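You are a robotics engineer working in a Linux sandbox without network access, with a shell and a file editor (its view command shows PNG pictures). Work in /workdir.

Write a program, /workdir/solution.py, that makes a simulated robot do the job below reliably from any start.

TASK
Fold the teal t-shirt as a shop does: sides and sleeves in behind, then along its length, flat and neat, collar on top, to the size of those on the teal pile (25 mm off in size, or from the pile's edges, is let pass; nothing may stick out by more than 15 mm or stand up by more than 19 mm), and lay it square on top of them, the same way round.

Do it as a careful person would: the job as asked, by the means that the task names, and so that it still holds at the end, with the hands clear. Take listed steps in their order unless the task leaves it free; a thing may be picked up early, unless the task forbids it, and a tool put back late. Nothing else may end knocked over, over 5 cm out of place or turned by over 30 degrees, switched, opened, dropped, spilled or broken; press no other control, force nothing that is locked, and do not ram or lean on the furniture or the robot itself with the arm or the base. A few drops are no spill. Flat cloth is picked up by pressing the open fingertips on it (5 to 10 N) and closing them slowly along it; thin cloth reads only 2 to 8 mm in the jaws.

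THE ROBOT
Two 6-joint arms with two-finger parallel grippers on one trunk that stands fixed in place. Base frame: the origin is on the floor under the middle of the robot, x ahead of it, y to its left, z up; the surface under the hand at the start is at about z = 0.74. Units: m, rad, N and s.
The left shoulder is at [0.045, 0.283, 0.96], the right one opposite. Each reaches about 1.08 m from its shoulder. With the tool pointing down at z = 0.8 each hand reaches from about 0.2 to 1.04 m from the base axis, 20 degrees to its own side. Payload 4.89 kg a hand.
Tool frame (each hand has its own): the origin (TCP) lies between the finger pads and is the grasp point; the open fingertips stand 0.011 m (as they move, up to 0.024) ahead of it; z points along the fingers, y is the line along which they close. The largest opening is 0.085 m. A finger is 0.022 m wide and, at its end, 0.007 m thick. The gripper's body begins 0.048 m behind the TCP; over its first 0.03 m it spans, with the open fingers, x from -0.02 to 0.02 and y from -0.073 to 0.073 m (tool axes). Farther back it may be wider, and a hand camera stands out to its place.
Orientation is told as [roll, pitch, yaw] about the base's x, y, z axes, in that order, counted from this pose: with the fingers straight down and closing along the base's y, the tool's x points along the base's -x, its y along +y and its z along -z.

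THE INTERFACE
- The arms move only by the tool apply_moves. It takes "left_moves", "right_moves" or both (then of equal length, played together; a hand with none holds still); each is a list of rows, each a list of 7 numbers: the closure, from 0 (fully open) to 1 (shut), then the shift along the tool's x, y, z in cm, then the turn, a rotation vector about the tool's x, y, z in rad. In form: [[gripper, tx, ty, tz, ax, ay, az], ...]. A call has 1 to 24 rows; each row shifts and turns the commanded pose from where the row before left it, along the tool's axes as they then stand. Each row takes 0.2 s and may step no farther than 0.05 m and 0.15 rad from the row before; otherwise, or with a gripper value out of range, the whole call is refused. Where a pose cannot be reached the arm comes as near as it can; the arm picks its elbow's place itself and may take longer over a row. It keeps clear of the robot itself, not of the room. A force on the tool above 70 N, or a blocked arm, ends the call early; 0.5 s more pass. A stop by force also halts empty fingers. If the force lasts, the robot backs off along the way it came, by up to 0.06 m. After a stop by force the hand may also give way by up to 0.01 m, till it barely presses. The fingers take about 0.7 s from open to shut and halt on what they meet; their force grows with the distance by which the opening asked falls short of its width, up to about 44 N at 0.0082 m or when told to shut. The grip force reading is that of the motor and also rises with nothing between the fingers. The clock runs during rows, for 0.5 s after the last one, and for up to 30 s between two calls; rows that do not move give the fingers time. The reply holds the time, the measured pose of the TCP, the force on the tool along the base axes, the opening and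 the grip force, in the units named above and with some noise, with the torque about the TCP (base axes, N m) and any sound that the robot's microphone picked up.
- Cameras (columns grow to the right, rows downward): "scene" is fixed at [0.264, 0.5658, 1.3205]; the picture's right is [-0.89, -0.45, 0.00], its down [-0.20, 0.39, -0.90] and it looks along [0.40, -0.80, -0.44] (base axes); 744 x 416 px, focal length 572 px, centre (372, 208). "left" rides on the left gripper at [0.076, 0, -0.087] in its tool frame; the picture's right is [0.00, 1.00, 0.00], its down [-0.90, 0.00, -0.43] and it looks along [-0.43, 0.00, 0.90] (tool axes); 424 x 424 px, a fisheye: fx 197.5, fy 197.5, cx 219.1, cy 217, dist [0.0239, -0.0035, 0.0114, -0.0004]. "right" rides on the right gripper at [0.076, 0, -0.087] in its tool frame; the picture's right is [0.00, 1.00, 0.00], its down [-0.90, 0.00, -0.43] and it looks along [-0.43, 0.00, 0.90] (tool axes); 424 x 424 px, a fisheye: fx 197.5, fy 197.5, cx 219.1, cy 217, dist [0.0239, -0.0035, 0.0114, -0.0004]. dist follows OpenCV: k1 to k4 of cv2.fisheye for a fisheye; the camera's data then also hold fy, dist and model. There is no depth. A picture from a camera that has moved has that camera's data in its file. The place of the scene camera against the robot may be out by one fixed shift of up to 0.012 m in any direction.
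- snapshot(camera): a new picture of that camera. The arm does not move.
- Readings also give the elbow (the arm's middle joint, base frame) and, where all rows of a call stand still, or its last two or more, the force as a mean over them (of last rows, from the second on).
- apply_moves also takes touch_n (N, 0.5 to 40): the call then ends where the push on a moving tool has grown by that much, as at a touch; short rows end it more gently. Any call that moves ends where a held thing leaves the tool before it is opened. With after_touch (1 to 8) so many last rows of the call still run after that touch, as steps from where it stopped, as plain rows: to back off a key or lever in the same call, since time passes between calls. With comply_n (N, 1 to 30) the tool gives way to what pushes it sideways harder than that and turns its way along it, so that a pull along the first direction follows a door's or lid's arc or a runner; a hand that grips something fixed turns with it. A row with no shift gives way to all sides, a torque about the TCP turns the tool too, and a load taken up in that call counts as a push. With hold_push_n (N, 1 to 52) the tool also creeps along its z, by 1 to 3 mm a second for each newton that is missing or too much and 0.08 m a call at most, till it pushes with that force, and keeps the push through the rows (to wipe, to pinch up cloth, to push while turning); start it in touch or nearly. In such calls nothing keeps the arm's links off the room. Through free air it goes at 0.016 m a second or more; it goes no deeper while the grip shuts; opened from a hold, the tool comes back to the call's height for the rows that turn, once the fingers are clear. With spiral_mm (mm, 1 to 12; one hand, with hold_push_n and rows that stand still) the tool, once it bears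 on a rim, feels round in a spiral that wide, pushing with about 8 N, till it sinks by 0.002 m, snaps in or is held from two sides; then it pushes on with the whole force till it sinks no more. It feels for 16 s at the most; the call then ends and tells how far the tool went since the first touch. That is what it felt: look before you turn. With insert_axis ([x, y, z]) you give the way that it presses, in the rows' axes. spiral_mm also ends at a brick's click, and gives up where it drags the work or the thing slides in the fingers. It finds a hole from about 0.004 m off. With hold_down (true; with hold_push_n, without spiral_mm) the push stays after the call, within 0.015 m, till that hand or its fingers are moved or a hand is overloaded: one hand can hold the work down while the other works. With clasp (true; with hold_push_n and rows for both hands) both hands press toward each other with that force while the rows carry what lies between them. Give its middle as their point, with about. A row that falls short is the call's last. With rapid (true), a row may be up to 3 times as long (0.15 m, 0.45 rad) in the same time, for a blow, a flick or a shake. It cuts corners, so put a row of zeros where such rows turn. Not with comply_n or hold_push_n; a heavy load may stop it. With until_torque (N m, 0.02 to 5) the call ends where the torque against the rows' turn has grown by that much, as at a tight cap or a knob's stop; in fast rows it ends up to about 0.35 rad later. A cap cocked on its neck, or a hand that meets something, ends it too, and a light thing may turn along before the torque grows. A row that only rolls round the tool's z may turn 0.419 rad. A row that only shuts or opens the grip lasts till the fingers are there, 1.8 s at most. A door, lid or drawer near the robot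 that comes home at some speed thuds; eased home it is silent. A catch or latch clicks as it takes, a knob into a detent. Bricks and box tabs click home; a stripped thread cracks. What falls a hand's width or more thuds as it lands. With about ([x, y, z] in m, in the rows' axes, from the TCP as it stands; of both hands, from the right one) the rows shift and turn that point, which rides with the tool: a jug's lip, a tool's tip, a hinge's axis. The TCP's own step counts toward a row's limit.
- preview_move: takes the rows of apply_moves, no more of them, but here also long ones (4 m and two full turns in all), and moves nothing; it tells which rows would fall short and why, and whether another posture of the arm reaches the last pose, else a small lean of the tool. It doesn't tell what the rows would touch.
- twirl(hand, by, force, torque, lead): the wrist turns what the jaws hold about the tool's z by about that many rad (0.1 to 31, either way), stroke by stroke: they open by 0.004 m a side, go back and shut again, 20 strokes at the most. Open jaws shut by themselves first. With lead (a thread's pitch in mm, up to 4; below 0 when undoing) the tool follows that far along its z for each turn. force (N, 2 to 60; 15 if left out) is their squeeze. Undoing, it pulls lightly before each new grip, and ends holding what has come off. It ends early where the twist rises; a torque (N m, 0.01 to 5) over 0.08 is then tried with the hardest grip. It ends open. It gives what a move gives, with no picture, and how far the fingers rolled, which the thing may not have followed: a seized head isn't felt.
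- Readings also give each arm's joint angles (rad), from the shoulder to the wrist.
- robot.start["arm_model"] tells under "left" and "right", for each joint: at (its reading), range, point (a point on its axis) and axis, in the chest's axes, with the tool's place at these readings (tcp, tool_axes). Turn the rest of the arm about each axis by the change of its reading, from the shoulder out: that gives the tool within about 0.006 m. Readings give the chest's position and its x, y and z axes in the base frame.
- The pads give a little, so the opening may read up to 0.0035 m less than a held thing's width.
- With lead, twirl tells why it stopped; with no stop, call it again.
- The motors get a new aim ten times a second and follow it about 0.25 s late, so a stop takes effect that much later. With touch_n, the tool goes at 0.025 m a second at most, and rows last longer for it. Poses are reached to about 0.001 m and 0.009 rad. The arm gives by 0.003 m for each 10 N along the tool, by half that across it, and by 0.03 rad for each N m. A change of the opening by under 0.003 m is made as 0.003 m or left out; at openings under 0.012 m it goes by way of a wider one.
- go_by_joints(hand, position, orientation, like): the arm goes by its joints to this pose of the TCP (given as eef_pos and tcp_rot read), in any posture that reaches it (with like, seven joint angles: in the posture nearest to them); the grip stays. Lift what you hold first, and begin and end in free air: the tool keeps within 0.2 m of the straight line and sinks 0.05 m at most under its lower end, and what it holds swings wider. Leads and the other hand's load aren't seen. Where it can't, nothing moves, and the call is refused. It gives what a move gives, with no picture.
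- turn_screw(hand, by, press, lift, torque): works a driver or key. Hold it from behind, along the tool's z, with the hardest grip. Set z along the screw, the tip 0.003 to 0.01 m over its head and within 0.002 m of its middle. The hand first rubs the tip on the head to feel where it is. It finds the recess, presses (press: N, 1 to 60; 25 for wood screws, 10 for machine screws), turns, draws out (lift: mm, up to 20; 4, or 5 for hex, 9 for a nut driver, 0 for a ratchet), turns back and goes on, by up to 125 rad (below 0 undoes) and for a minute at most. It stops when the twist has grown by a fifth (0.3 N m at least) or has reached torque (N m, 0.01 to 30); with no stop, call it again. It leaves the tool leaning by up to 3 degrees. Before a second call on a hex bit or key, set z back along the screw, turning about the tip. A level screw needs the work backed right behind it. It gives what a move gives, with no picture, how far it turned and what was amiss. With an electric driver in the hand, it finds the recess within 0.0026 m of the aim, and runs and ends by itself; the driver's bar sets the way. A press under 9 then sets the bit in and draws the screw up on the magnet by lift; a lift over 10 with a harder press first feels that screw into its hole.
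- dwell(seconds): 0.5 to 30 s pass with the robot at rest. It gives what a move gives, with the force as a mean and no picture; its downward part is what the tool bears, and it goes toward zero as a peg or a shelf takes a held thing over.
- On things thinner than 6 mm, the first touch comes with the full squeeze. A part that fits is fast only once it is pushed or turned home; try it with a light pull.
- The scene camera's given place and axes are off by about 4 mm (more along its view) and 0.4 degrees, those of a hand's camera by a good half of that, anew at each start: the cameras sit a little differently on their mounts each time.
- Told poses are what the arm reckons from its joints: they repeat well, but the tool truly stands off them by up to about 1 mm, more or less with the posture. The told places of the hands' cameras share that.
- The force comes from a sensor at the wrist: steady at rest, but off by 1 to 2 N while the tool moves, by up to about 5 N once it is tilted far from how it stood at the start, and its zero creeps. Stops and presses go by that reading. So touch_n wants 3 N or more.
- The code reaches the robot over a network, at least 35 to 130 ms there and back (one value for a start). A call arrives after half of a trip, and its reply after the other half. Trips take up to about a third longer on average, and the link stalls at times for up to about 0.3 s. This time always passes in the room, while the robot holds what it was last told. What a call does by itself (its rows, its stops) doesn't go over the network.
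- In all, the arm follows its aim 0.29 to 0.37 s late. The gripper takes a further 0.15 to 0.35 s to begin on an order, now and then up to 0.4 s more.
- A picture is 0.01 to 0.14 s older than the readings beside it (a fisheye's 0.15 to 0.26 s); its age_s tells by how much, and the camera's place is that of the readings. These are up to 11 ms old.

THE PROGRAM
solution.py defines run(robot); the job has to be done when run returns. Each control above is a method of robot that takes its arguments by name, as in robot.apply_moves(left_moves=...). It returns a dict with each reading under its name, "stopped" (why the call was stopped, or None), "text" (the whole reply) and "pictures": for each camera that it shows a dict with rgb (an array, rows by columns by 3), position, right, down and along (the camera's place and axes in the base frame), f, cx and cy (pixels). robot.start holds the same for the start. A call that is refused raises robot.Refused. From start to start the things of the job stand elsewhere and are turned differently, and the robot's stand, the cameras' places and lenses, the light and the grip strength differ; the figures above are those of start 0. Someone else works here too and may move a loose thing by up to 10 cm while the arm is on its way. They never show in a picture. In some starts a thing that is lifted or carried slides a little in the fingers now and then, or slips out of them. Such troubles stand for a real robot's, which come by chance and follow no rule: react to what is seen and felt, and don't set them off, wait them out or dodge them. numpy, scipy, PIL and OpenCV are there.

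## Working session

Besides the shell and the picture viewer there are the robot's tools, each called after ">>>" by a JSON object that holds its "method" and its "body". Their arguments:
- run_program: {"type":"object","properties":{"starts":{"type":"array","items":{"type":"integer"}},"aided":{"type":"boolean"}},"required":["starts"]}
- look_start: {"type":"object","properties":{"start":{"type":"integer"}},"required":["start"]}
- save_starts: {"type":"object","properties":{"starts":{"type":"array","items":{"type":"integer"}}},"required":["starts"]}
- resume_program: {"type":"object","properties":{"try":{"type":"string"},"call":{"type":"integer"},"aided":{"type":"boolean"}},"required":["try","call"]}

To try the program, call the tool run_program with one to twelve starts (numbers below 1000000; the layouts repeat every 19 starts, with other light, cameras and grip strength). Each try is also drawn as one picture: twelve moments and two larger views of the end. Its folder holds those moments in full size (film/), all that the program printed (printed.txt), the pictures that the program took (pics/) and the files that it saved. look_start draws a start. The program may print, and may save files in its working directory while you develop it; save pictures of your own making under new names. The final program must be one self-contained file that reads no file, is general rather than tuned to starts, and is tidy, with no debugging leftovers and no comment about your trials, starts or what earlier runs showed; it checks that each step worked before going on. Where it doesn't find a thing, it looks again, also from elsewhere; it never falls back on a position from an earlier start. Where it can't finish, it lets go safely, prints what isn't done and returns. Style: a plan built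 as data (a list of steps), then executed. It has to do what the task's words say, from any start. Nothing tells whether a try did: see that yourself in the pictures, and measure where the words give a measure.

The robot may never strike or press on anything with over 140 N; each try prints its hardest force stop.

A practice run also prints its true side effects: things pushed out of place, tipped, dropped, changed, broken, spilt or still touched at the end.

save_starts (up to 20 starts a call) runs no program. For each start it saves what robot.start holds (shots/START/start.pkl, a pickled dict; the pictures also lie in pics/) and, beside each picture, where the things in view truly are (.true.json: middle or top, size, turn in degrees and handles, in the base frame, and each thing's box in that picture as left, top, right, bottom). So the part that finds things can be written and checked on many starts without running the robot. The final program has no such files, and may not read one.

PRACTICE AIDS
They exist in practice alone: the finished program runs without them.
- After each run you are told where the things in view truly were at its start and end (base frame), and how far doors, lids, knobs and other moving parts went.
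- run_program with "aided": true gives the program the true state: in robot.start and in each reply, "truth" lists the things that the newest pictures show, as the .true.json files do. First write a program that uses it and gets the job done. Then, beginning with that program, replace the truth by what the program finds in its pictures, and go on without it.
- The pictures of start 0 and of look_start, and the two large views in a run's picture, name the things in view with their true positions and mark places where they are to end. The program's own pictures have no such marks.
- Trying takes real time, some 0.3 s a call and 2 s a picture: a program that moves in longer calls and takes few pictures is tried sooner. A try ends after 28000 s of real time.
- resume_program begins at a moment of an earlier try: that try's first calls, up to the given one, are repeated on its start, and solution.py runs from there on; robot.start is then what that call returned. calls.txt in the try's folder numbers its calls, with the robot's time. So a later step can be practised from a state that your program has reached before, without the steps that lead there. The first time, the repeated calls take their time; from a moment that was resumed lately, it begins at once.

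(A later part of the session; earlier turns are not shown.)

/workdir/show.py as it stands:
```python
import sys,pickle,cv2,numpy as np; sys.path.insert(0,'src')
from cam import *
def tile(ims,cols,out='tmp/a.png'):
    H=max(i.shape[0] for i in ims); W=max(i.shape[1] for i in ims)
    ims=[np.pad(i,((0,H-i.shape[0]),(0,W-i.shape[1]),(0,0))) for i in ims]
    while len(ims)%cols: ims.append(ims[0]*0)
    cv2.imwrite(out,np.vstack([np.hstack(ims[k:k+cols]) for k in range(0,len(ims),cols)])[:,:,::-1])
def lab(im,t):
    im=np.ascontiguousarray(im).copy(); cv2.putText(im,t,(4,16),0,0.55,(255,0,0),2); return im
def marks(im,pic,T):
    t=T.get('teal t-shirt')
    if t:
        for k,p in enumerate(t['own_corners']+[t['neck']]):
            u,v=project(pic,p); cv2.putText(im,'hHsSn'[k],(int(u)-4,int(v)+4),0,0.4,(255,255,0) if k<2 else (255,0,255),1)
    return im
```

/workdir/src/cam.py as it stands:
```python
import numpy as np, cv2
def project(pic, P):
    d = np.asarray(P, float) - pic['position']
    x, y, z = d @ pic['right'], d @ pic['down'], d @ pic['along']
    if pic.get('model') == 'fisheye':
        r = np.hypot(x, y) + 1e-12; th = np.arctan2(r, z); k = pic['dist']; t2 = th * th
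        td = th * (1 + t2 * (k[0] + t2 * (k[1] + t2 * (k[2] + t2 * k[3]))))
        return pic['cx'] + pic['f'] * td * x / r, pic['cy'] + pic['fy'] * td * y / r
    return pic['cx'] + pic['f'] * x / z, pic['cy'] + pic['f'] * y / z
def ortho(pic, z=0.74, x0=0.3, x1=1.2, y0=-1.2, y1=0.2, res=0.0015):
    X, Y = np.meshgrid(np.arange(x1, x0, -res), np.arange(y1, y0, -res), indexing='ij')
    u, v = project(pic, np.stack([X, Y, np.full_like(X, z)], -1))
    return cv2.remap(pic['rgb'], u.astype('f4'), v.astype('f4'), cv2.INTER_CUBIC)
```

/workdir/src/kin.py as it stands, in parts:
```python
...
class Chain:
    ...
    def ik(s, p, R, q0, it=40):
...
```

View /workdir/tmp/a.png

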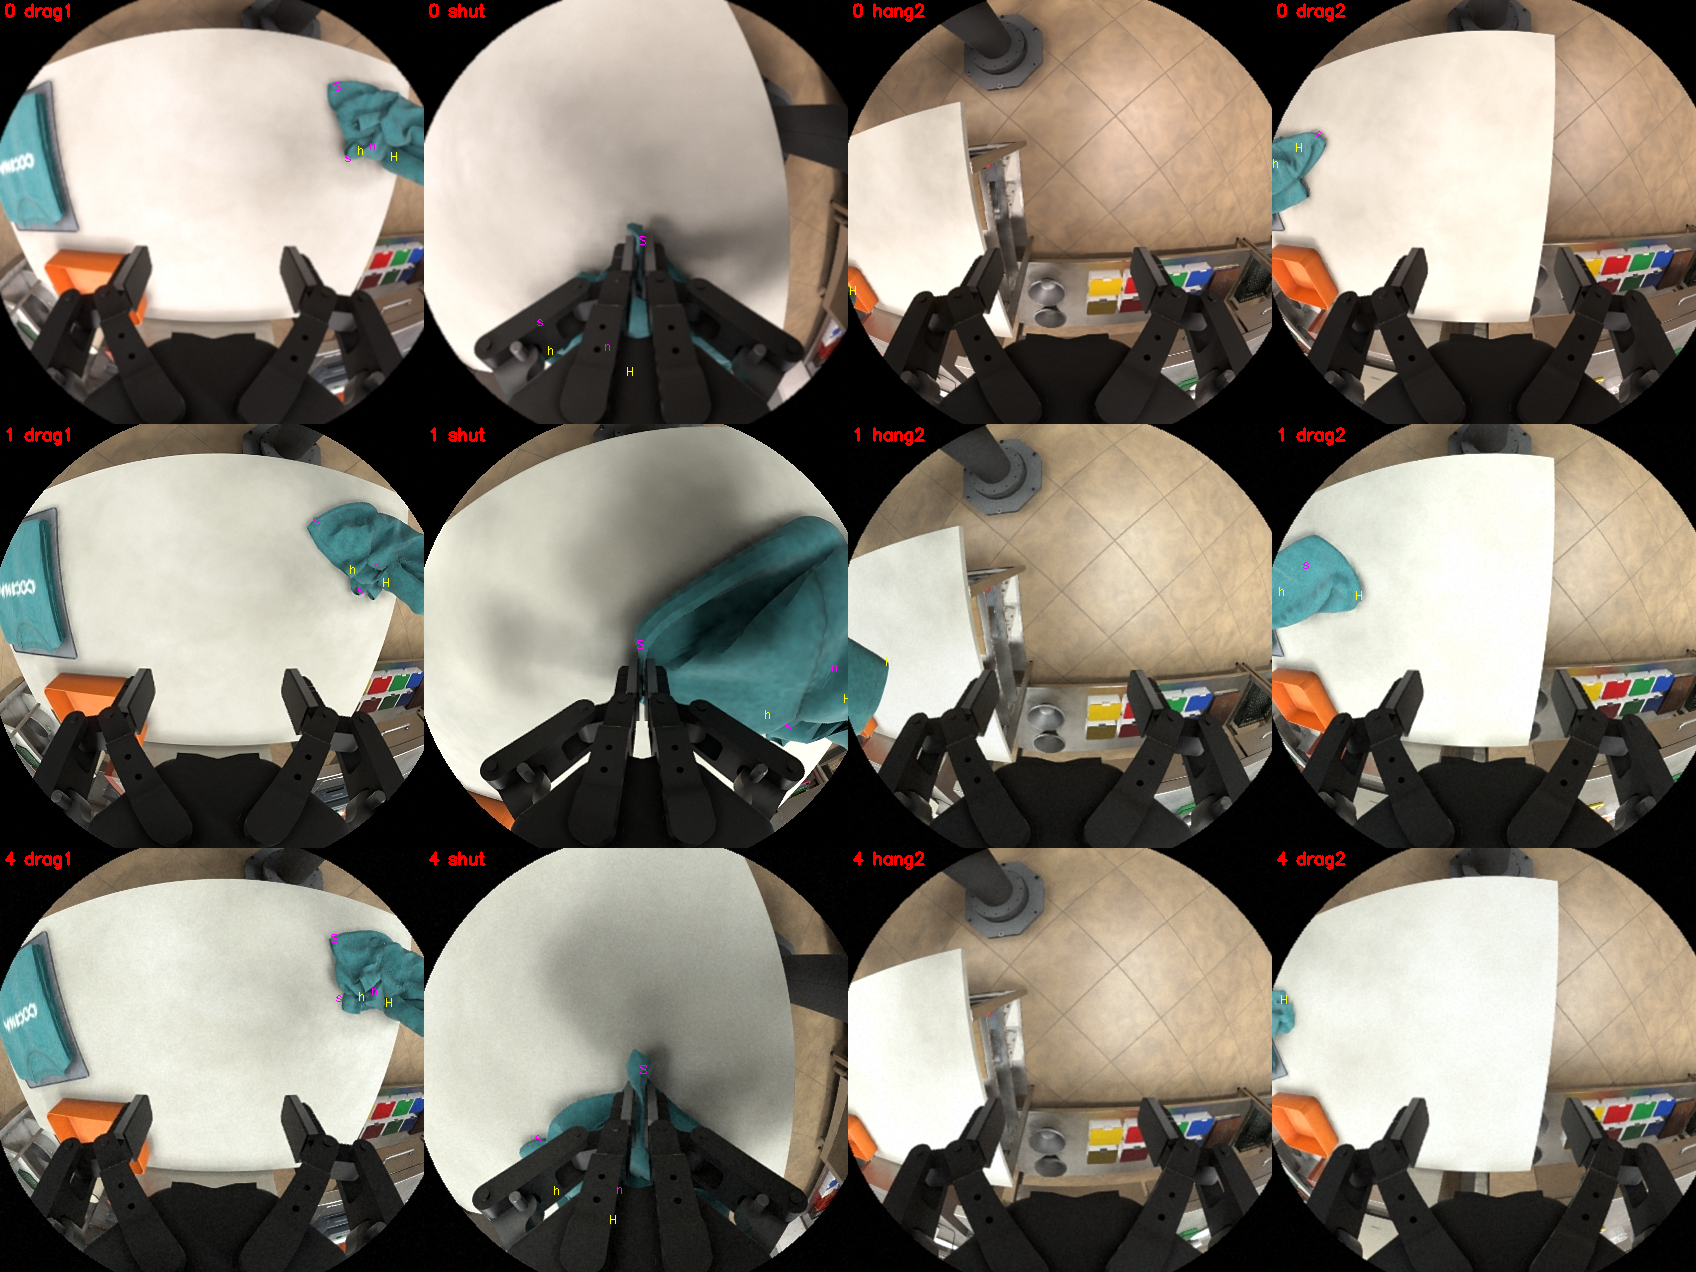

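```bash
cd /workdir
cat > src/base.py <<'EOF'
import pickle, time
import cv2
import numpy as np
from scipy.spatial.transform import Rotation

HANDS = ("left", "right")
OTHER = {"left": "right", "right": "left"}
SIDE = {"left": 1.0, "right": -1.0}
UP = np.array([0.0, 0.0, 1.0])
DOWN = np.diag([-1.0, 1.0, -1.0])
OPEN = 0.085
TABLE = 0.74


def unit(v):
    v = np.asarray(v, float)
    return v / (np.linalg.norm(v) + 1e-12)


def heading(angle):
    return np.array([np.cos(angle), np.sin(angle)])


def angle_of(v):
    return float(np.arctan2(v[1], v[0]))


def left_of(v):
    return np.array([-v[1], v[0]])


def wrap(angle, period=2 * np.pi):
    return (angle + period / 2) % period - period / 2


def at(xy, z):
    return np.array([xy[0], xy[1], z], float)


def tool(yaw=0.0, lean=0.0, toward=0.0):
    """Fingers down and turned by yaw, then leant so that they point along the heading `toward`."""
    tilt = Rotation.from_rotvec(-lean * at(left_of(heading(toward)), 0.0))
    return (tilt * Rotation.from_rotvec(yaw * UP)).as_matrix() @ DOWN


def tip_ahead(gap):
    """How far the fingertips stand ahead of the TCP at this opening."""
    return 0.024 - 0.0572 + np.sqrt(0.0572 ** 2 - (gap / 2 - 0.0053) ** 2)


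class Arm:
    """One arm: its commanded pose and what it can reach."""

    def __init__(self, name, reading):
        model = reading["arm_model"][name]
        joints = np.array(model["point"]) + reading["chest position"]
        tcp = np.array(model["tcp"]) + reading["chest position"]
        normal = unit(model["axis"][1])
        flat = joints - np.outer(joints @ normal, normal)
        self.name = name
        self.base = joints[0]
        self.span = np.linalg.norm(flat[3] - flat[1]) + np.linalg.norm(flat[4] - flat[3])
        self.offset = (joints[6] - joints[0]) @ normal
        self.wrist = np.linalg.norm(flat[6] - flat[4])
        self.hand = np.linalg.norm(tcp - joints[6]) + self.wrist
        self.gap = reading[name + "_finger_gap"]
        self.sync(reading)

    def sync(self, reading):
        self.pos = np.array(reading[self.name + "_eef_pos"], float)
        self.rot = Rotation.from_euler("xyz", reading[self.name + "_tcp_rot"]).as_matrix() @ DOWN
        self.yaw = wrap(2 * np.arctan2(*Rotation.from_matrix(self.rot @ DOWN).as_quat()[2:]))

    def bearing(self, p):
        return angle_of(np.asarray(p)[:2] - self.base[:2])

    def slack(self, p, rot):
        """By how much the arm is longer than this pose needs."""
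        centre = p - self.hand * rot[:, 2] - self.base
        plane = angle_of(centre) - np.arcsin(np.clip(self.offset / np.linalg.norm(centre[:2]), -1, 1))
        normal = at(left_of(heading(plane)), 0.0)
        forearm_end = centre - self.offset * normal - self.wrist * unit(np.cross(rot[:, 2], normal))
        return self.span - np.linalg.norm(forearm_end)

    def upright(self, p, yaw):
        """The most upright tool that reaches p with ease."""
        options = [tool(yaw, lean, self.bearing(p)) for lean in np.arange(0.0, 1.9, 0.1)]
        slacks = np.array([self.slack(p, rot) for rot in options])
        return options[int(np.argmax(slacks >= min(0.025, slacks.max() - 0.004)))]

    def level(self, p, closing):
        """A tool with both fingertips level at p, closing as nearly along `closing` as the reach allows."""
        bearing = self.bearing(p)
        wanted = bearing + wrap(angle_of(closing) - np.pi / 2 - bearing, np.pi)
        options = [(lean + abs(yaw - wanted) / 2, yaw, lean)
                   for yaw in np.linspace(wanted, bearing, 6) for lean in np.arange(0.0, 0.61, 0.1)]
        for _, yaw, lean in sorted(options):
            if self.slack(p, tool(yaw, lean, yaw)) > 0.008:
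                return yaw, lean
        return None


class To:
    """Where a hand is to be at the end of a leg; what is left out stays as it is."""

    def __init__(self, pos=None, gap=None, yaw=None, rot=None):
        self.pos, self.gap, self.yaw, self.rot = pos, gap, yaw, rot


class Rig:
    def __init__(self, robot):
        self.robot = robot
        self.reading = robot.start
        self.arm = {name: Arm(name, MODEL if 'arm_model' not in robot.start else robot.start) for name in HANDS}
        for arm in self.arm.values():
            arm.sync(robot.start); arm.gap = robot.start[arm.name + "_finger_gap"]
            if arm.gap < 0.015: arm.gap = 0.0

    def rows(self, leg):
        """The rows of one straight leg, for both hands."""
        step, count, ends = leg.get("step", 0.13), leg.get("rows", 1), {}
        for name, arm in self.arm.items():
            to = leg.get(name, To())
            arm.yaw = arm.yaw if to.yaw is None else to.yaw
            pos = arm.pos if to.pos is None else np.asarray(to.pos, float)
            rot = to.rot if to.rot is not None else arm.rot if to.pos is None else arm.upright(pos, arm.yaw)
            turn = Rotation.from_matrix(arm.rot.T @ rot).as_rotvec()
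            ends[name] = pos, rot, turn, arm.gap if to.gap is None else to.gap
            count = max(count, int(np.ceil(np.linalg.norm(pos - arm.pos) / step - 1e-6)),
                        int(np.ceil(np.linalg.norm(turn) / 0.4)))
        rows = {}
        for name, arm in self.arm.items():
            pos, rot, turn, gap = ends[name]
            axes = arm.rot @ Rotation.from_rotvec(np.outer(np.arange(count) / count, turn)).as_matrix()
            closure = float(np.clip(1 - gap / OPEN, 0, 1))
            rows[name] = [[closure, *map(float, 100 * (pos - arm.pos) @ a / count), *map(float, turn / count)]
                          for a in axes]
            arm.pos, arm.rot, arm.gap = pos, rot, gap
        return rows

    def move(self, *legs, **options):
        """Plays the legs in as few calls as possible; tells whether the hands got there."""
        used = [name for name in HANDS if any(name in leg for leg in legs)]
        parts = [self.rows(leg) for leg in legs]
        rows = {name: [row for part in parts for row in part[name]] for name in used}
        t0 = self.reading['time_s']
        for first in range(0, len(rows[used[0]]), 24):
            batch = {name + "_moves": rows[name][first:first + 24] for name in used}
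            sizes = np.concatenate(list(batch.values()))
            if np.linalg.norm(sizes[:, 1:4], axis=1).max() > 4.95 or np.linalg.norm(sizes[:, 4:], axis=1).max() > 0.149:
                batch["rapid"] = True
            self.reading = self.robot.apply_moves(**batch, **options)
            if self.reading["stopped"]:
                break
        missed = [name for name in used if np.linalg.norm(self.reading[name + "_eef_pos"] - self.arm[name].pos) > 0.015]
        r = self.reading
        log('%5.1f rows %d dt %.1f' % (r['time_s'], len(rows[used[0]]), r['time_s'] - t0), *[(h[0], r[h + '_eef_pos'], r[h + '_force'], r[h + '_finger_gap']) for h in used], missed or '', r['stopped'] or '', [l for l in r['text'].split('\n') if l and not any(l.startswith(q) for q in ('left_', 'right_', 'time_s', 'chest')) and 'joints allow' not in l] or '')
        if missed or self.reading["stopped"]:
            for name in used:
                self.arm[name].sync(self.reading)
            return False
        return True

    def holds(self, name):
        return self.arm[name].gap == 0.0 and self.reading[name + "_finger_gap"] > 0.0007


T0 = time.time(); SHOTS = []
def log(*a):
    with open('log.txt', 'a') as f: print('[%d]' % (time.time() - T0), *a, file=f)
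def snap(rig, c, tag=''):
    r = rig.robot.snapshot(camera=c); T = {x['name']: x for x in r.get('truth', [])}; t = T.get('teal t-shirt', {})
    with open('shots.pkl', 'ab') as f: pickle.dump((tag, r['pictures'][c], T, {h: (a.pos, a.gap) for h, a in rig.arm.items()}), f)
    log('  SNAP', tag, c, t.get('own_corners'), t.get('neck'), t.get('lies_open'), t.get('top_z')); rig.truth = T
    return r['pictures'][c]
EOF
python3 - <<'EOF' >> src/base.py
import pickle
s=pickle.load(open('/workdir/shots/0/start.pkl','rb'))
print('MODEL =',{k:s[k] for k in ('arm_model','chest position','left_eef_pos','right_eef_pos','left_tcp_rot','right_tcp_rot','left_finger_gap','right_finger_gap')})
EOF
cat > src/exp2.py <<'EOF'
def teal(rgb):
    f=cv2.GaussianBlur(rgb.astype('f4'),(0,0),0.8); r,g,b=f[...,0],f[...,1],f[...,2]
    return (r<0.76*np.minimum(g,b))&(g>25)&(np.abs(g-b)<0.3*g)
def cloth_pts(pic,ymin=-0.72):
    res=0.003; o=ortho(pic,0.746,0.3,1.2,ymin,0.2,res); m=teal(o).astype('u1')
    n,lab,st,_=cv2.connectedComponentsWithStats(m); k=1+np.argmax(st[1:,4]); i,j=np.nonzero(lab==k)
    return np.stack([1.2-i*res,0.2-j*res],1)
def inward(P,p,r=0.05):
    return unit(P[np.linalg.norm(P-p,axis=1)<r].mean(0)-p)
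def pinch(rig,spots,gap=0.05):
    legs=[{},{},{},{},{}]
    for h,(p,c) in spots.items():
        arm=rig.arm[h]; yaw,lean=arm.level(at(p,0.76),c); R=tool(yaw,lean,yaw)
        def place(g,up=0.): return at(p,TABLE-0.0005+0.009*np.sin(lean)+up)-R[:,2]*tip_ahead(g)
        for leg,to in zip(legs,[To(place(gap,0.08),gap,yaw),To(place(gap,0.015),rot=R),To(place(gap),rot=R),To(place(0.02),0.02,rot=R),To(place(0.),0.,rot=R)]): leg[h]=to
    rig.move(*legs)
    return all(rig.holds(h) for h in spots)
def run(robot):
    rig=Rig(robot); L,R=rig.arm['left'],rig.arm['right']; m=rig.move
    key=int(round(robot.start['left_eef_pos'][0]*1e4)); T=robot.start['truth']; bx=[t for t in T if t['name']=='laundry basket'][0]['centre']
    var={(626,-30):0,(623,-28):1,(558,-12):2,(626,-20):3,(580,-30):4,(617,-28):5}.get((round(bx[0]*1000),round(bx[1]*1000)),0); log('var',var)
    m(dict(right=To((0.72,-0.7,1.1)))); snap(rig,'right'); T=rig.truth
    tray=T['uniform tray']; c=np.array(tray['centre']); yaw=np.radians(tray['yaw']+90); u=at(left_of(heading(yaw)),0)
    p=at(c+u*(0.1575+0.025),0.7535); e=p-u*(0.014+c[1]+0.9); Rt=tool(yaw+np.pi/2)
    m(dict(right=To(p+0.1*UP,OPEN,yaw+np.pi/2)),dict(right=To(p),step=0.04),dict(right=To(e),step=0.03),dict(right=To(e+u*0.01)),dict(right=To(e+u*0.01+0.15*UP)),dict(right=To((0.62,-0.3,1.05),yaw=0.)))
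    snap(rig,'right'); T=rig.truth
    b=T['laundry basket']; bc=np.array(b['centre']); yaw=np.radians(b['yaw']+90); u=at(left_of(heading(yaw)),0)
    s=np.array(T['teal t-shirt']['centre']); rim=at(bc-u*0.108,0.81); zg=0.83 if var%2==0 else 0.855
    if var%2: s=s+[-0.02,0.02,0]
    m(dict(left=To(at(s,0.98))),dict(left=To(at(s,zg)),step=0.07),dict(left=To(gap=0.)),dict(left=To(at(s,1.1))),dict(left=To((0.55,0.1,1.5)),right=To(rim+0.09*UP,0.05,yaw)),dict(right=To(rim),step=0.05),dict(right=To(gap=0.)))
    Rb=tool(-np.pi/2)
    m(dict(right=To(rim+0.004*UP)),dict(right=To((0.9,-0.4,0.814),yaw=-np.pi/2,rot=Rb),step=0.09),dict(right=To((0.905,-0.72,0.814),rot=Rb),step=0.09),dict(right=To((0.905,-0.72,0.81),rot=Rb)),dict(right=To(gap=0.05)),dict(right=To((0.88,-0.72,0.92))),
      dict(right=To((0.68,-0.65,1.1),OPEN,0.),left=To((0.6,-0.3,1.35))),dict(left=To((0.6,0.15,0.88)),step=0.09),dict(right=To((0.68,-0.3,1.05))))
    def tip_of(cam,holder,tag):
        P=cloth_pts(snap(rig,cam,tag)); hp=rig.arm[holder].pos[:2]; P=P[(P[:,1]-hp[1])*SIDE[cam]>0.05]
        tip=P[np.argsort(-np.linalg.norm(P-hp,axis=1))[:6]].mean(0); d=inward(P,tip); log('tip',tip,d)
        return tip+0.012*d,d
    p,d=tip_of('right','left','drag1'); pinch(rig,{'right':(p,d)})
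    m(dict(left=To(gap=OPEN),right=To(at(p,0.80))),dict(left=To((0.55,0.35,1.05),yaw=0.),right=To(at(p,1.1),yaw=0.3)),dict(right=To((0.6,0.02,1.56))),dict(right=To(),rows=2),dict(right=To((0.6,-0.55,1.05)),step=0.09),dict(left=To((0.68,0.0,1.05))))
    p,d=tip_of('left','right','drag2'); pinch(rig,{'left':(p,d)})
    def both(x,z,D,y=-0.25,yaw=None,**k): return dict(left=To((x,y+D/2,z),yaw=yaw),right=To((x,y-D/2,z),yaw=yaw),**k)
    def stretch(x,z,D,y):
        for h in HANDS: pass
        m(dict(left=To(L.pos+[0,0.09,0],rot=L.rot),right=To(R.pos-[0,0.09,0],rot=R.rot),step=0.01),touch_n=4.0)
        D=L.pos[1]-R.pos[1]; log('stretched',D); return D-0.015
    def look(tag):
        pic=snap(rig,'right',tag); T=rig.truth['teal t-shirt']; return cloth_pts(pic),np.array(T['own_corners'])[:,:2]
    D=0.58
    for k in range(3):
        m(dict(left=To(L.pos+[0,0,0.1]),right=To(R.pos+[0,0,0.1])),both(0.62,1.36,D,yaw=0.)); D=stretch(0.62,1.36,D,-0.25); snap(rig,'left','hold'); snap(rig,'scene','hold')
        own=np.array(rig.truth['teal t-shirt']['own_corners']); sleeves=min(own[2,2],own[3,2])>1.22
        if var//2==1: m(both(0.94,1.36,D,step=0.145),both(0.8,1.12,D,step=0.145),both(0.44,0.79,D,step=0.1),dict(left=To(gap=0.05),right=To(gap=0.05)),both(0.44,0.9,D+0.04),dict(left=To((0.55,0.3,1.1),OPEN),right=To((0.78,-0.25,1.2),OPEN)))
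        else: m(both(0.94,1.33,D),both(0.44,0.79,D,step=0.09),dict(left=To(gap=0.05),right=To(gap=0.05)),both(0.44,0.9,D+0.04),dict(left=To((0.55,0.3,1.1),OPEN),right=To((0.78,-0.25,1.2),OPEN)))
        P,own=look('laid%d'%k)
        pts=own[:2] if sleeves else own[2:]; pts=pts[np.argsort(-pts[:,1])]; sp={}
        for h,q in zip(HANDS,pts):
            d=inward(P,q); sp[h]=(q+0.015*d,d)
        if not pinch(rig,sp): log('missed')
        if sleeves: break
        D=0.52
    y=-0.19; D=0.36
    m(dict(left=To(L.pos+[-0.03,0,0.1]),right=To(R.pos+[-0.03,0,0.1])),both(0.6,1.44,D,y,yaw=0.)); D=stretch(0.6,1.44,D,y); snap(rig,'left','hem'); snap(rig,'scene','hem')
    end=[dict(left=To(gap=0.04),right=To(gap=0.04)),both(0.97,0.9,D+0.04,y),dict(left=To((0.6,0.3,1.1),OPEN),right=To((0.78,y,1.2),OPEN))]
    if var%2==0: m(both(0.33,1.42,D,y,step=0.1),both(0.35,1.1,D,y,step=0.1),both(0.6,0.9,D,y,step=0.07),both(1.0,0.79,D,y,step=0.07),*end)
    else: m(both(0.33,1.42,D,y,step=0.14),both(0.55,1.12,D,y,step=0.13),both(1.0,0.79,D,y,step=0.1),*end)
    snap(rig,'right','flat'); snap(rig,'scene','flat')
EOF
cat > mock0.py <<'EOF'
# kinematic dry run
import sys,pickle,json,numpy as np; sys.path.insert(0,'/workdir/src')
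from kin import Chain; from scipy.spatial.transform import Rotation as Rot
R0=np.diag([-1.,1,-1])
class Robot:
    class Refused(Exception): pass
    def __init__(s,n=1):
        s.start=pickle.load(open(f'/workdir/shots/{n}/start.pkl','rb')); s.t=0
        s.C={h:Chain(s.start['arm_model'][h],np.array(s.start['chest position'])) for h in ('left','right')}
        s.q={h:c.at.copy() for h,c in s.C.items()}; s.p={h:np.array(s.start[h+'_eef_pos']) for h in s.C}; s.R={h:R0.copy() for h in s.C}
        s.sh=pickle.load(open(f'/workdir/runs/004_start{n}/shots.pkl','rb')); s.start['truth']=s.sh[0][1]
    def apply_moves(s,rapid=False,touch_n=None,**k):
        r=dict(stopped=None,text='')
        for h in s.C:
            rows=k.get(h+'_moves',[]); assert len(rows)<=24
            for w in rows:
                w=np.array(w); assert np.linalg.norm(w[1:4])<=(15 if rapid else 5) and np.linalg.norm(w[4:])<=(.45 if rapid else .15),w
                s.p[h]=s.p[h]+s.R[h]@w[1:4]/100; s.R[h]=s.R[h]@Rot.from_rotvec(w[4:]).as_matrix()
                s.q[h],ok=s.C[h].ik(s.p[h],s.R[h],s.q[h])
                if not ok: print('!!UNREACH',s.t,h,s.p[h].round(2),s.q[h].round(2))
            r.update({h+'_eef_pos':list(map(float,s.p[h].round(3))),h+'_tcp_rot':list(Rot.from_matrix(s.R[h]@R0).as_euler('xyz')),h+'_force':[0,0,0],h+'_finger_gap':0.003,h+'_grasp_force':0})
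        s.t+=0.7+0.2*max(len(v) for kk,v in k.items() if 'moves' in kk); r['time_s']=s.t
        return r
    def snapshot(s,camera): return dict(pictures={camera:s.sh[0][0]},truth=s.sh[1][1]+s.sh[0][1])
if __name__=='__main__':
    import os; os.chdir('/workdir/tmp'); os.system('rm -f log.txt shots.pkl'); sys.path.insert(0,'..'); import solution; r=Robot(int(sys.argv[1])); solution.run(r); print('t',r.t)
EOF
cat src/base.py src/cam.py src/exp2.py > solution.py; sed -i 's/P=P\[(P\[:,1\]-hp\[1\])\*SIDE\[cam\]>0.05\]/P=P[(P[:,1]-hp[1])*SIDE[cam]>0.05]/' solution.py; python3 mock0.py 1; python3 mock0.py 2;  python3 - <<'EOF'
import sys; sys.path.insert(0,'/workdir'); sys.path.insert(0,'/workdir/src')
import solution as S, numpy as np
a=S.Arm('left',S.MODEL); print(a.span,a.offset,a.wrist,a.hand)
for y in (-0.3,-0.33,-0.36): print(y,a.slack(np.array([0.6,y,0.77]),S.tool()))
EOF
```

```text
!!UNREACH 10.100000000000001 left [ 0.6  -0.3   1.35] [0.75 1.04 0.03 1.47 1.45 0.79]
!!UNREACH 19.400000000000002 right [0.6  0.02 1.56] [0.42 0.6  0.03 1.29 1.38 0.2 ]
!!UNREACH 19.400000000000002 right [0.6  0.02 1.56] [0.42 0.6  0.03 1.29 1.38 0.2 ]
!!UNREACH 19.400000000000002 right [0.6  0.02 1.56] [0.42 0.6  0.03 1.29 1.38 0.2 ]
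!!UNREACH 10.700000000000001 left [ 0.6  -0.3   1.35] [0.74 1.04 0.03 1.47 1.45 0.79]
!!UNREACH 19.800000000000004 right [0.6  0.02 1.56] [0.42 0.6  0.03 1.29 1.38 0.2 ]
!!UNREACH 19.800000000000004 right [0.6  0.02 1.56] [0.42 0.6  0.03 1.29 1.38 0.2 ]
!!UNREACH 19.800000000000004 right [0.6  0.02 1.56] [0.42 0.6  0.03 1.29 1.38 0.2 ]
!!UNREACH 31.400000000000006 left [0.94 0.12 1.36] [0.15 0.97 0.03 1.65 1.44 0.2 ]
!!UNREACH 42.400000000000006 left [0.94 0.09 1.36] [0.18 1.   0.03 1.8  1.43 0.24]
!!UNREACH 53.6 left [0.94 0.09 1.36] [0.18 1.   0.03 1.8  1.43 0.24]
!!UNREACH 64.6 left [1.   0.07 0.79] [0.21 1.54 0.03 1.8  1.53 0.22]
!!UNREACH 64.6 left [1.   0.07 0.79] [0.21 1.54 0.03 1.8  1.53 0.22]
!!UNREACH 64.6 left [0.97 0.09 0.9 ] [0.2  1.44 0.03 1.51 1.54 0.2 ]
t 70.1
0.8171206097313051 -0.134015312599949 0.14141203599463958 0.2834120359946395
-0.3 0.06268020595654422
-0.33 0.03842066082562878
-0.36 0.01383002453836557/workdir/tmp/../solution.py:225: RuntimeWarning: Mean of empty slice.
  tip=P[np.argsort(-np.linalg.norm(P-hp,axis=1))[:6]].mean(0); d=inward(P,tip); log('tip',tip,d)
numpy/_core/_methods.py:136: RuntimeWarning: invalid value encountered in divide
  ret = um.true_divide(
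/workdir/tmp/../solution.py:198: RuntimeWarning: Mean of empty slice.
  return unit(P[np.linalg.norm(P-p,axis=1)<r].mean(0)-p)
Traceback (most recent call last):
  File "/workdir/mock0.py", line 26, in <module>
    import os; os.chdir('/workdir/tmp'); os.system('rm -f log.txt shots.pkl'); sys.path.insert(0,'..'); import solution; r=Robot(int(sys.argv[1])); solution.run(r); print('t',r.t)
                                                                                                                                                    ~~~~~~~~~~~~^^^
  File "/workdir/tmp/../solution.py", line 229, in run
    p,d=tip_of('left','right','drag2'); pinch(rig,{'left':(p,d)})
                                        ~~~~~^^^^^^^^^^^^^^^^^^^^
  File "/workdir/tmp/../solution.py", line 202, in pinch
    arm=rig.arm[h]; yaw,lean=arm.level(at(p,0.76),c); R=tool(yaw,lean,yaw)
                             ~~~~~~~~~^^^^^^^^^^^^^^
  File "/workdir/tmp/../solution.py", line 98, in level
    if self.slack(p, tool(yaw, lean, yaw)) > 0.008:
                     ~~~~^^^^^^^^^^^^^^^^
  File "/workdir/tmp/../solution.py", line 43, in tool
    return (tilt * Rotation.from_rotvec(yaw * UP)).as_matrix() @ DOWN
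            ~~~~~^~~~~~~~~~~~~~~~~~~~~~~~~~~~~~~~
  File "scipy/spatial/transform/_rotation.pyx", line 2692, in scipy.spatial.transform._rotation.Rotation.__mul__
  File "scipy/spatial/transform/_rotation.pyx", line 870, in scipy.spatial.transform._rotation.Rotation.__init__
ValueError: Found zero norm quaternions in `quat`.
```

```bash
cd /workdir; ls; cat src/base.py
```

```text
mock0.py
pics
runs
shots
show.py
solution.py
src
start0
tmp
import pickle, time
import cv2
import numpy as np
from scipy.spatial.transform import Rotation

HANDS = ("left", "right")
OTHER = {"left": "right", "right": "left"}
SIDE = {"left": 1.0, "right": -1.0}
UP = np.array([0.0, 0.0, 1.0])
DOWN = np.diag([-1.0, 1.0, -1.0])
OPEN = 0.085
TABLE = 0.74


def unit(v):
    v = np.asarray(v, float)
    return v / (np.linalg.norm(v) + 1e-12)


def heading(angle):
    return np.array([np.cos(angle), np.sin(angle)])


def angle_of(v):
    return float(np.arctan2(v[1], v[0]))


def left_of(v):
    return np.array([-v[1], v[0]])


def wrap(angle, period=2 * np.pi):
    return (angle + period / 2) % period - period / 2


def at(xy, z):
    return np.array([xy[0], xy[1], z], float)


def tool(yaw=0.0, lean=0.0, toward=0.0):
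    """Fingers down and turned by yaw, then leant so that they point along the heading `toward`."""
    tilt = Rotation.from_rotvec(-lean * at(left_of(heading(toward)), 0.0))
    return (tilt * Rotation.from_rotvec(yaw * UP)).as_matrix() @ DOWN


def tip_ahead(gap):
    """How far the fingertips stand ahead of the TCP at this opening."""
    return 0.024 - 0.0572 + np.sqrt(0.0572 ** 2 - (gap / 2 - 0.0053) ** 2)


class Arm:
    """One arm: its commanded pose and what it can reach."""

    def __init__(self, name, reading):
        model = reading["arm_model"][name]
        joints = np.array(model["point"]) + reading["chest position"]
        tcp = np.array(model["tcp"]) + reading["chest position"]
        normal = unit(model["axis"][1])
        flat = joints - np.outer(joints @ normal, normal)
        self.name = name
        self.base = joints[0]
        self.span = np.linalg.norm(flat[3] - flat[1]) + np.linalg.norm(flat[4] - flat[3])
        self.offset = (joints[6] - joints[0]) @ normal
        self.wrist = np.linalg.norm(flat[6] - flat[4])
        self.hand = np.linalg.norm(tcp - joints[6]) + self.wrist
        self.gap = reading[name + "_finger_gap"]
        self.sync(reading)

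    def sync(self, reading):
        self.pos = np.array(reading[self.name + "_eef_pos"], float)
        self.rot = Rotation.from_euler("xyz", reading[self.name + "_tcp_rot"]).as_matrix() @ DOWN
        self.yaw = wrap(2 * np.arctan2(*Rotation.from_matrix(self.rot @ DOWN).as_quat()[2:]))

    def bearing(self, p):
        return angle_of(np.asarray(p)[:2] - self.base[:2])

    def slack(self, p, rot):
        """By how much the arm is longer than this pose needs."""
        centre = p - self.hand * rot[:, 2] - self.base
        plane = angle_of(centre) - np.arcsin(np.clip(self.offset / np.linalg.norm(centre[:2]), -1, 1))
        normal = at(left_of(heading(plane)), 0.0)
        forearm_end = centre - self.offset * normal - self.wrist * unit(np.cross(rot[:, 2], normal))
        return self.span - np.linalg.norm(forearm_end)

    def upright(self, p, yaw):
        """The most upright tool that reaches p with ease."""
        options = [tool(yaw, lean, self.bearing(p)) for lean in np.arange(0.0, 1.9, 0.1)]
        slacks = np.array([self.slack(p, rot) for rot in options])
        return options[int(np.argmax(slacks >= min(0.025, slacks.max() - 0.004)))]

    def level(self, p, closing):
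        """A tool with both fingertips level at p, closing as nearly along `closing` as the reach allows."""
        bearing = self.bearing(p)
        wanted = bearing + wrap(angle_of(closing) - np.pi / 2 - bearing, np.pi)
        options = [(lean + abs(yaw - wanted) / 2, yaw, lean)
                   for yaw in np.linspace(wanted, bearing, 6) for lean in np.arange(0.0, 0.61, 0.1)]
        for _, yaw, lean in sorted(options):
            if self.slack(p, tool(yaw, lean, yaw)) > 0.008:
                return yaw, lean
        return None


class To:
    """Where a hand is to be at the end of a leg; what is left out stays as it is."""

    def __init__(self, pos=None, gap=None, yaw=None, rot=None):
        self.pos, self.gap, self.yaw, self.rot = pos, gap, yaw, rot


class Rig:
    def __init__(self, robot):
        self.robot = robot
        self.reading = robot.start
        self.arm = {name: Arm(name, MODEL if 'arm_model' not in robot.start else robot.start) for name in HANDS}
        for arm in self.arm.values():
            arm.sync(robot.start); arm.gap = robot.start[arm.name + "_finger_gap"]
            if arm.gap < 0.015: arm.gap = 0.0

    def rows(self, leg):
        """The rows of one straight leg, for both hands."""
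        step, count, ends = leg.get("step", 0.13), leg.get("rows", 1), {}
        for name, arm in self.arm.items():
            to = leg.get(name, To())
            arm.yaw = arm.yaw if to.yaw is None else to.yaw
            pos = arm.pos if to.pos is None else np.asarray(to.pos, float)
            rot = to.rot if to.rot is not None else arm.rot if to.pos is None else arm.upright(pos, arm.yaw)
            turn = Rotation.from_matrix(arm.rot.T @ rot).as_rotvec()
            ends[name] = pos, rot, turn, arm.gap if to.gap is None else to.gap
            count = max(count, int(np.ceil(np.linalg.norm(pos - arm.pos) / step - 1e-6)),
                        int(np.ceil(np.linalg.norm(turn) / 0.4)))
        rows = {}
        for name, arm in self.arm.items():
            pos, rot, turn, gap = ends[name]
            axes = arm.rot @ Rotation.from_rotvec(np.outer(np.arange(count) / count, turn)).as_matrix()
            closure = float(np.clip(1 - gap / OPEN, 0, 1))
            rows[name] = [[closure, *map(float, 100 * (pos - arm.pos) @ a / count), *map(float, turn / count)]
                          for a in axes]
            arm.pos, arm.rot, arm.gap = pos, rot, gap
        return rows

    def move(self, *legs, **options):
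        """Plays the legs in as few calls as possible; tells whether the hands got there."""
        used = [name for name in HANDS if any(name in leg for leg in legs)]
        parts = [self.rows(leg) for leg in legs]
        rows = {name: [row for part in parts for row in part[name]] for name in used}
        t0 = self.reading['time_s']
        for first in range(0, len(rows[used[0]]), 24):
            batch = {name + "_moves": rows[name][first:first + 24] for name in used}
            sizes = np.concatenate(list(batch.values()))
            if np.linalg.norm(sizes[:, 1:4], axis=1).max() > 4.95 or np.linalg.norm(sizes[:, 4:], axis=1).max() > 0.149:
                batch["rapid"] = True
            self.reading = self.robot.apply_moves(**batch, **options)
            if self.reading["stopped"]:
                break
        missed = [name for name in used if np.linalg.norm(self.reading[name + "_eef_pos"] - self.arm[name].pos) > 0.015]
        r = self.reading
        log('%5.1f rows %d dt %.1f' % (r['time_s'], len(rows[used[0]]), r['time_s'] - t0), *[(h[0], r[h + '_eef_pos'], r[h + '_force'], r[h + '_finger_gap']) for h in used], missed or '', r['stopped'] or '', [l for l in r['text'].split('\n') if l and not any(l.startswith(q) for q in ('left_', 'right_', 'time_s', 'chest')) and 'joints allow' not in l] or '')
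        if missed or self.reading["stopped"]:
            for name in used:
                self.arm[name].sync(self.reading)
            return False
        return True

    def holds(self, name):
        return self.arm[name].gap == 0.0 and self.reading[name + "_finger_gap"] > 0.0007


T0 = time.time(); SHOTS = []
def log(*a):
    with open('log.txt', 'a') as f: print('[%d]' % (time.time() - T0), *a, file=f)
def snap(rig, c, tag=''):
    r = rig.robot.snapshot(camera=c); T = {x['name']: x for x in r.get('truth', [])}; t = T.get('teal t-shirt', {})
    with open('shots.pkl', 'ab') as f: pickle.dump((tag, r['pictures'][c], T, {h: (a.pos, a.gap) for h, a in rig.arm.items()}), f)
    log('  SNAP', tag, c, t.get('own_corners'), t.get('neck'), t.get('lies_open'), t.get('top_z')); rig.truth = T
    return r['pictures'][c]
MODEL = {'arm_model': {'left': {'at': [0.1103, 0.25691, 0.0, 1.57481, 1.8319, 1.57097, 0.1103], 'range': [[-2.96706, 2.96706], [-1.65806, 1.95477], [0.0, 0.0], [0.03491, 2.86234], [-1.15192, 4.76475], [-2.96706, 2.96706], [-3.05433, 3.05433]], 'point': [[0.06, 0.42, 0.0], [0.0448, 0.2828, 0.0], [0.0448, 0.2828, 0.0], [0.1665, 0.4011, 0.4111], [0.543, 0.3594, 0.3099], [0.529, 0.2332, 0.3099], [0.6284, 0.2222, 0.2099]], 'axis': [[0.0, 0.0, -1.0], [0.1101, 0.9939, 0.0], [0.0, 0.0, 0.0], [0.1101, 0.9939, 0.0], [-0.1101, -0.9939, 0.0], [0.9939, -0.1101, 0.0001], [-0.0002, -0.0002, 1.0]], 'slides': [False, False, False, False, False, False, False], 'tcp': [0.6284, 0.2222, 0.0679], 'tool_axes': [[-1.0, 0.0001, -0.0002], [0.0001, 1.0, 0.0002], [0.0002, 0.0002, -1.0]]}, 'right': {'at': [0.122, 0.14277, 0.0, 1.72491, 1.86733, 1.57062, 0.122], 'range': [[-2.96706, 2.96706], [-1.65806, 1.95477], [0.0, 0.0], [0.03491, 2.86234], [-1.15192, 4.76475], [-2.96706, 2.96706],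 [-3.05433, 3.05433]], 'point': [[0.06, -0.42, 0.0], [0.0432, -0.283, 0.0], [0.0432, -0.283, 0.0], [0.1192, -0.4057, 0.4207], [0.4912, -0.3601, 0.306], [0.4758, -0.234, 0.306], [0.575, -0.2218, 0.2059]], 'axis': [[0.0, 0.0, 1.0], [-0.1217, 0.9926, 0.0], [0.0, 0.0, 0.0], [-0.1217, 0.9926, 0.0], [0.1217, -0.9926, 0.0], [-0.9926, -0.1217, 0.0004], [-0.0004, 0.0002, -1.0]], 'slides': [False, False, False, False, False, False, False], 'tcp': [0.5749, -0.2218, 0.0639], 'tool_axes': [[-1.0, -0.0001, 0.0004], [-0.0001, 1.0, 0.0002], [-0.0004, 0.0002, -1.0]]}}, 'chest position': [-0.0, 0.0001, 0.96], 'left_eef_pos': [0.6285, 0.2222, 1.0278], 'right_eef_pos': [0.5748, -0.2219, 1.024], 'left_tcp_rot': [0.0, 0.0, 0.0], 'right_tcp_rot': [0.0, 0.0, 0.0], 'left_finger_gap': 0.0853, 'right_finger_gap': 0.0853}
```

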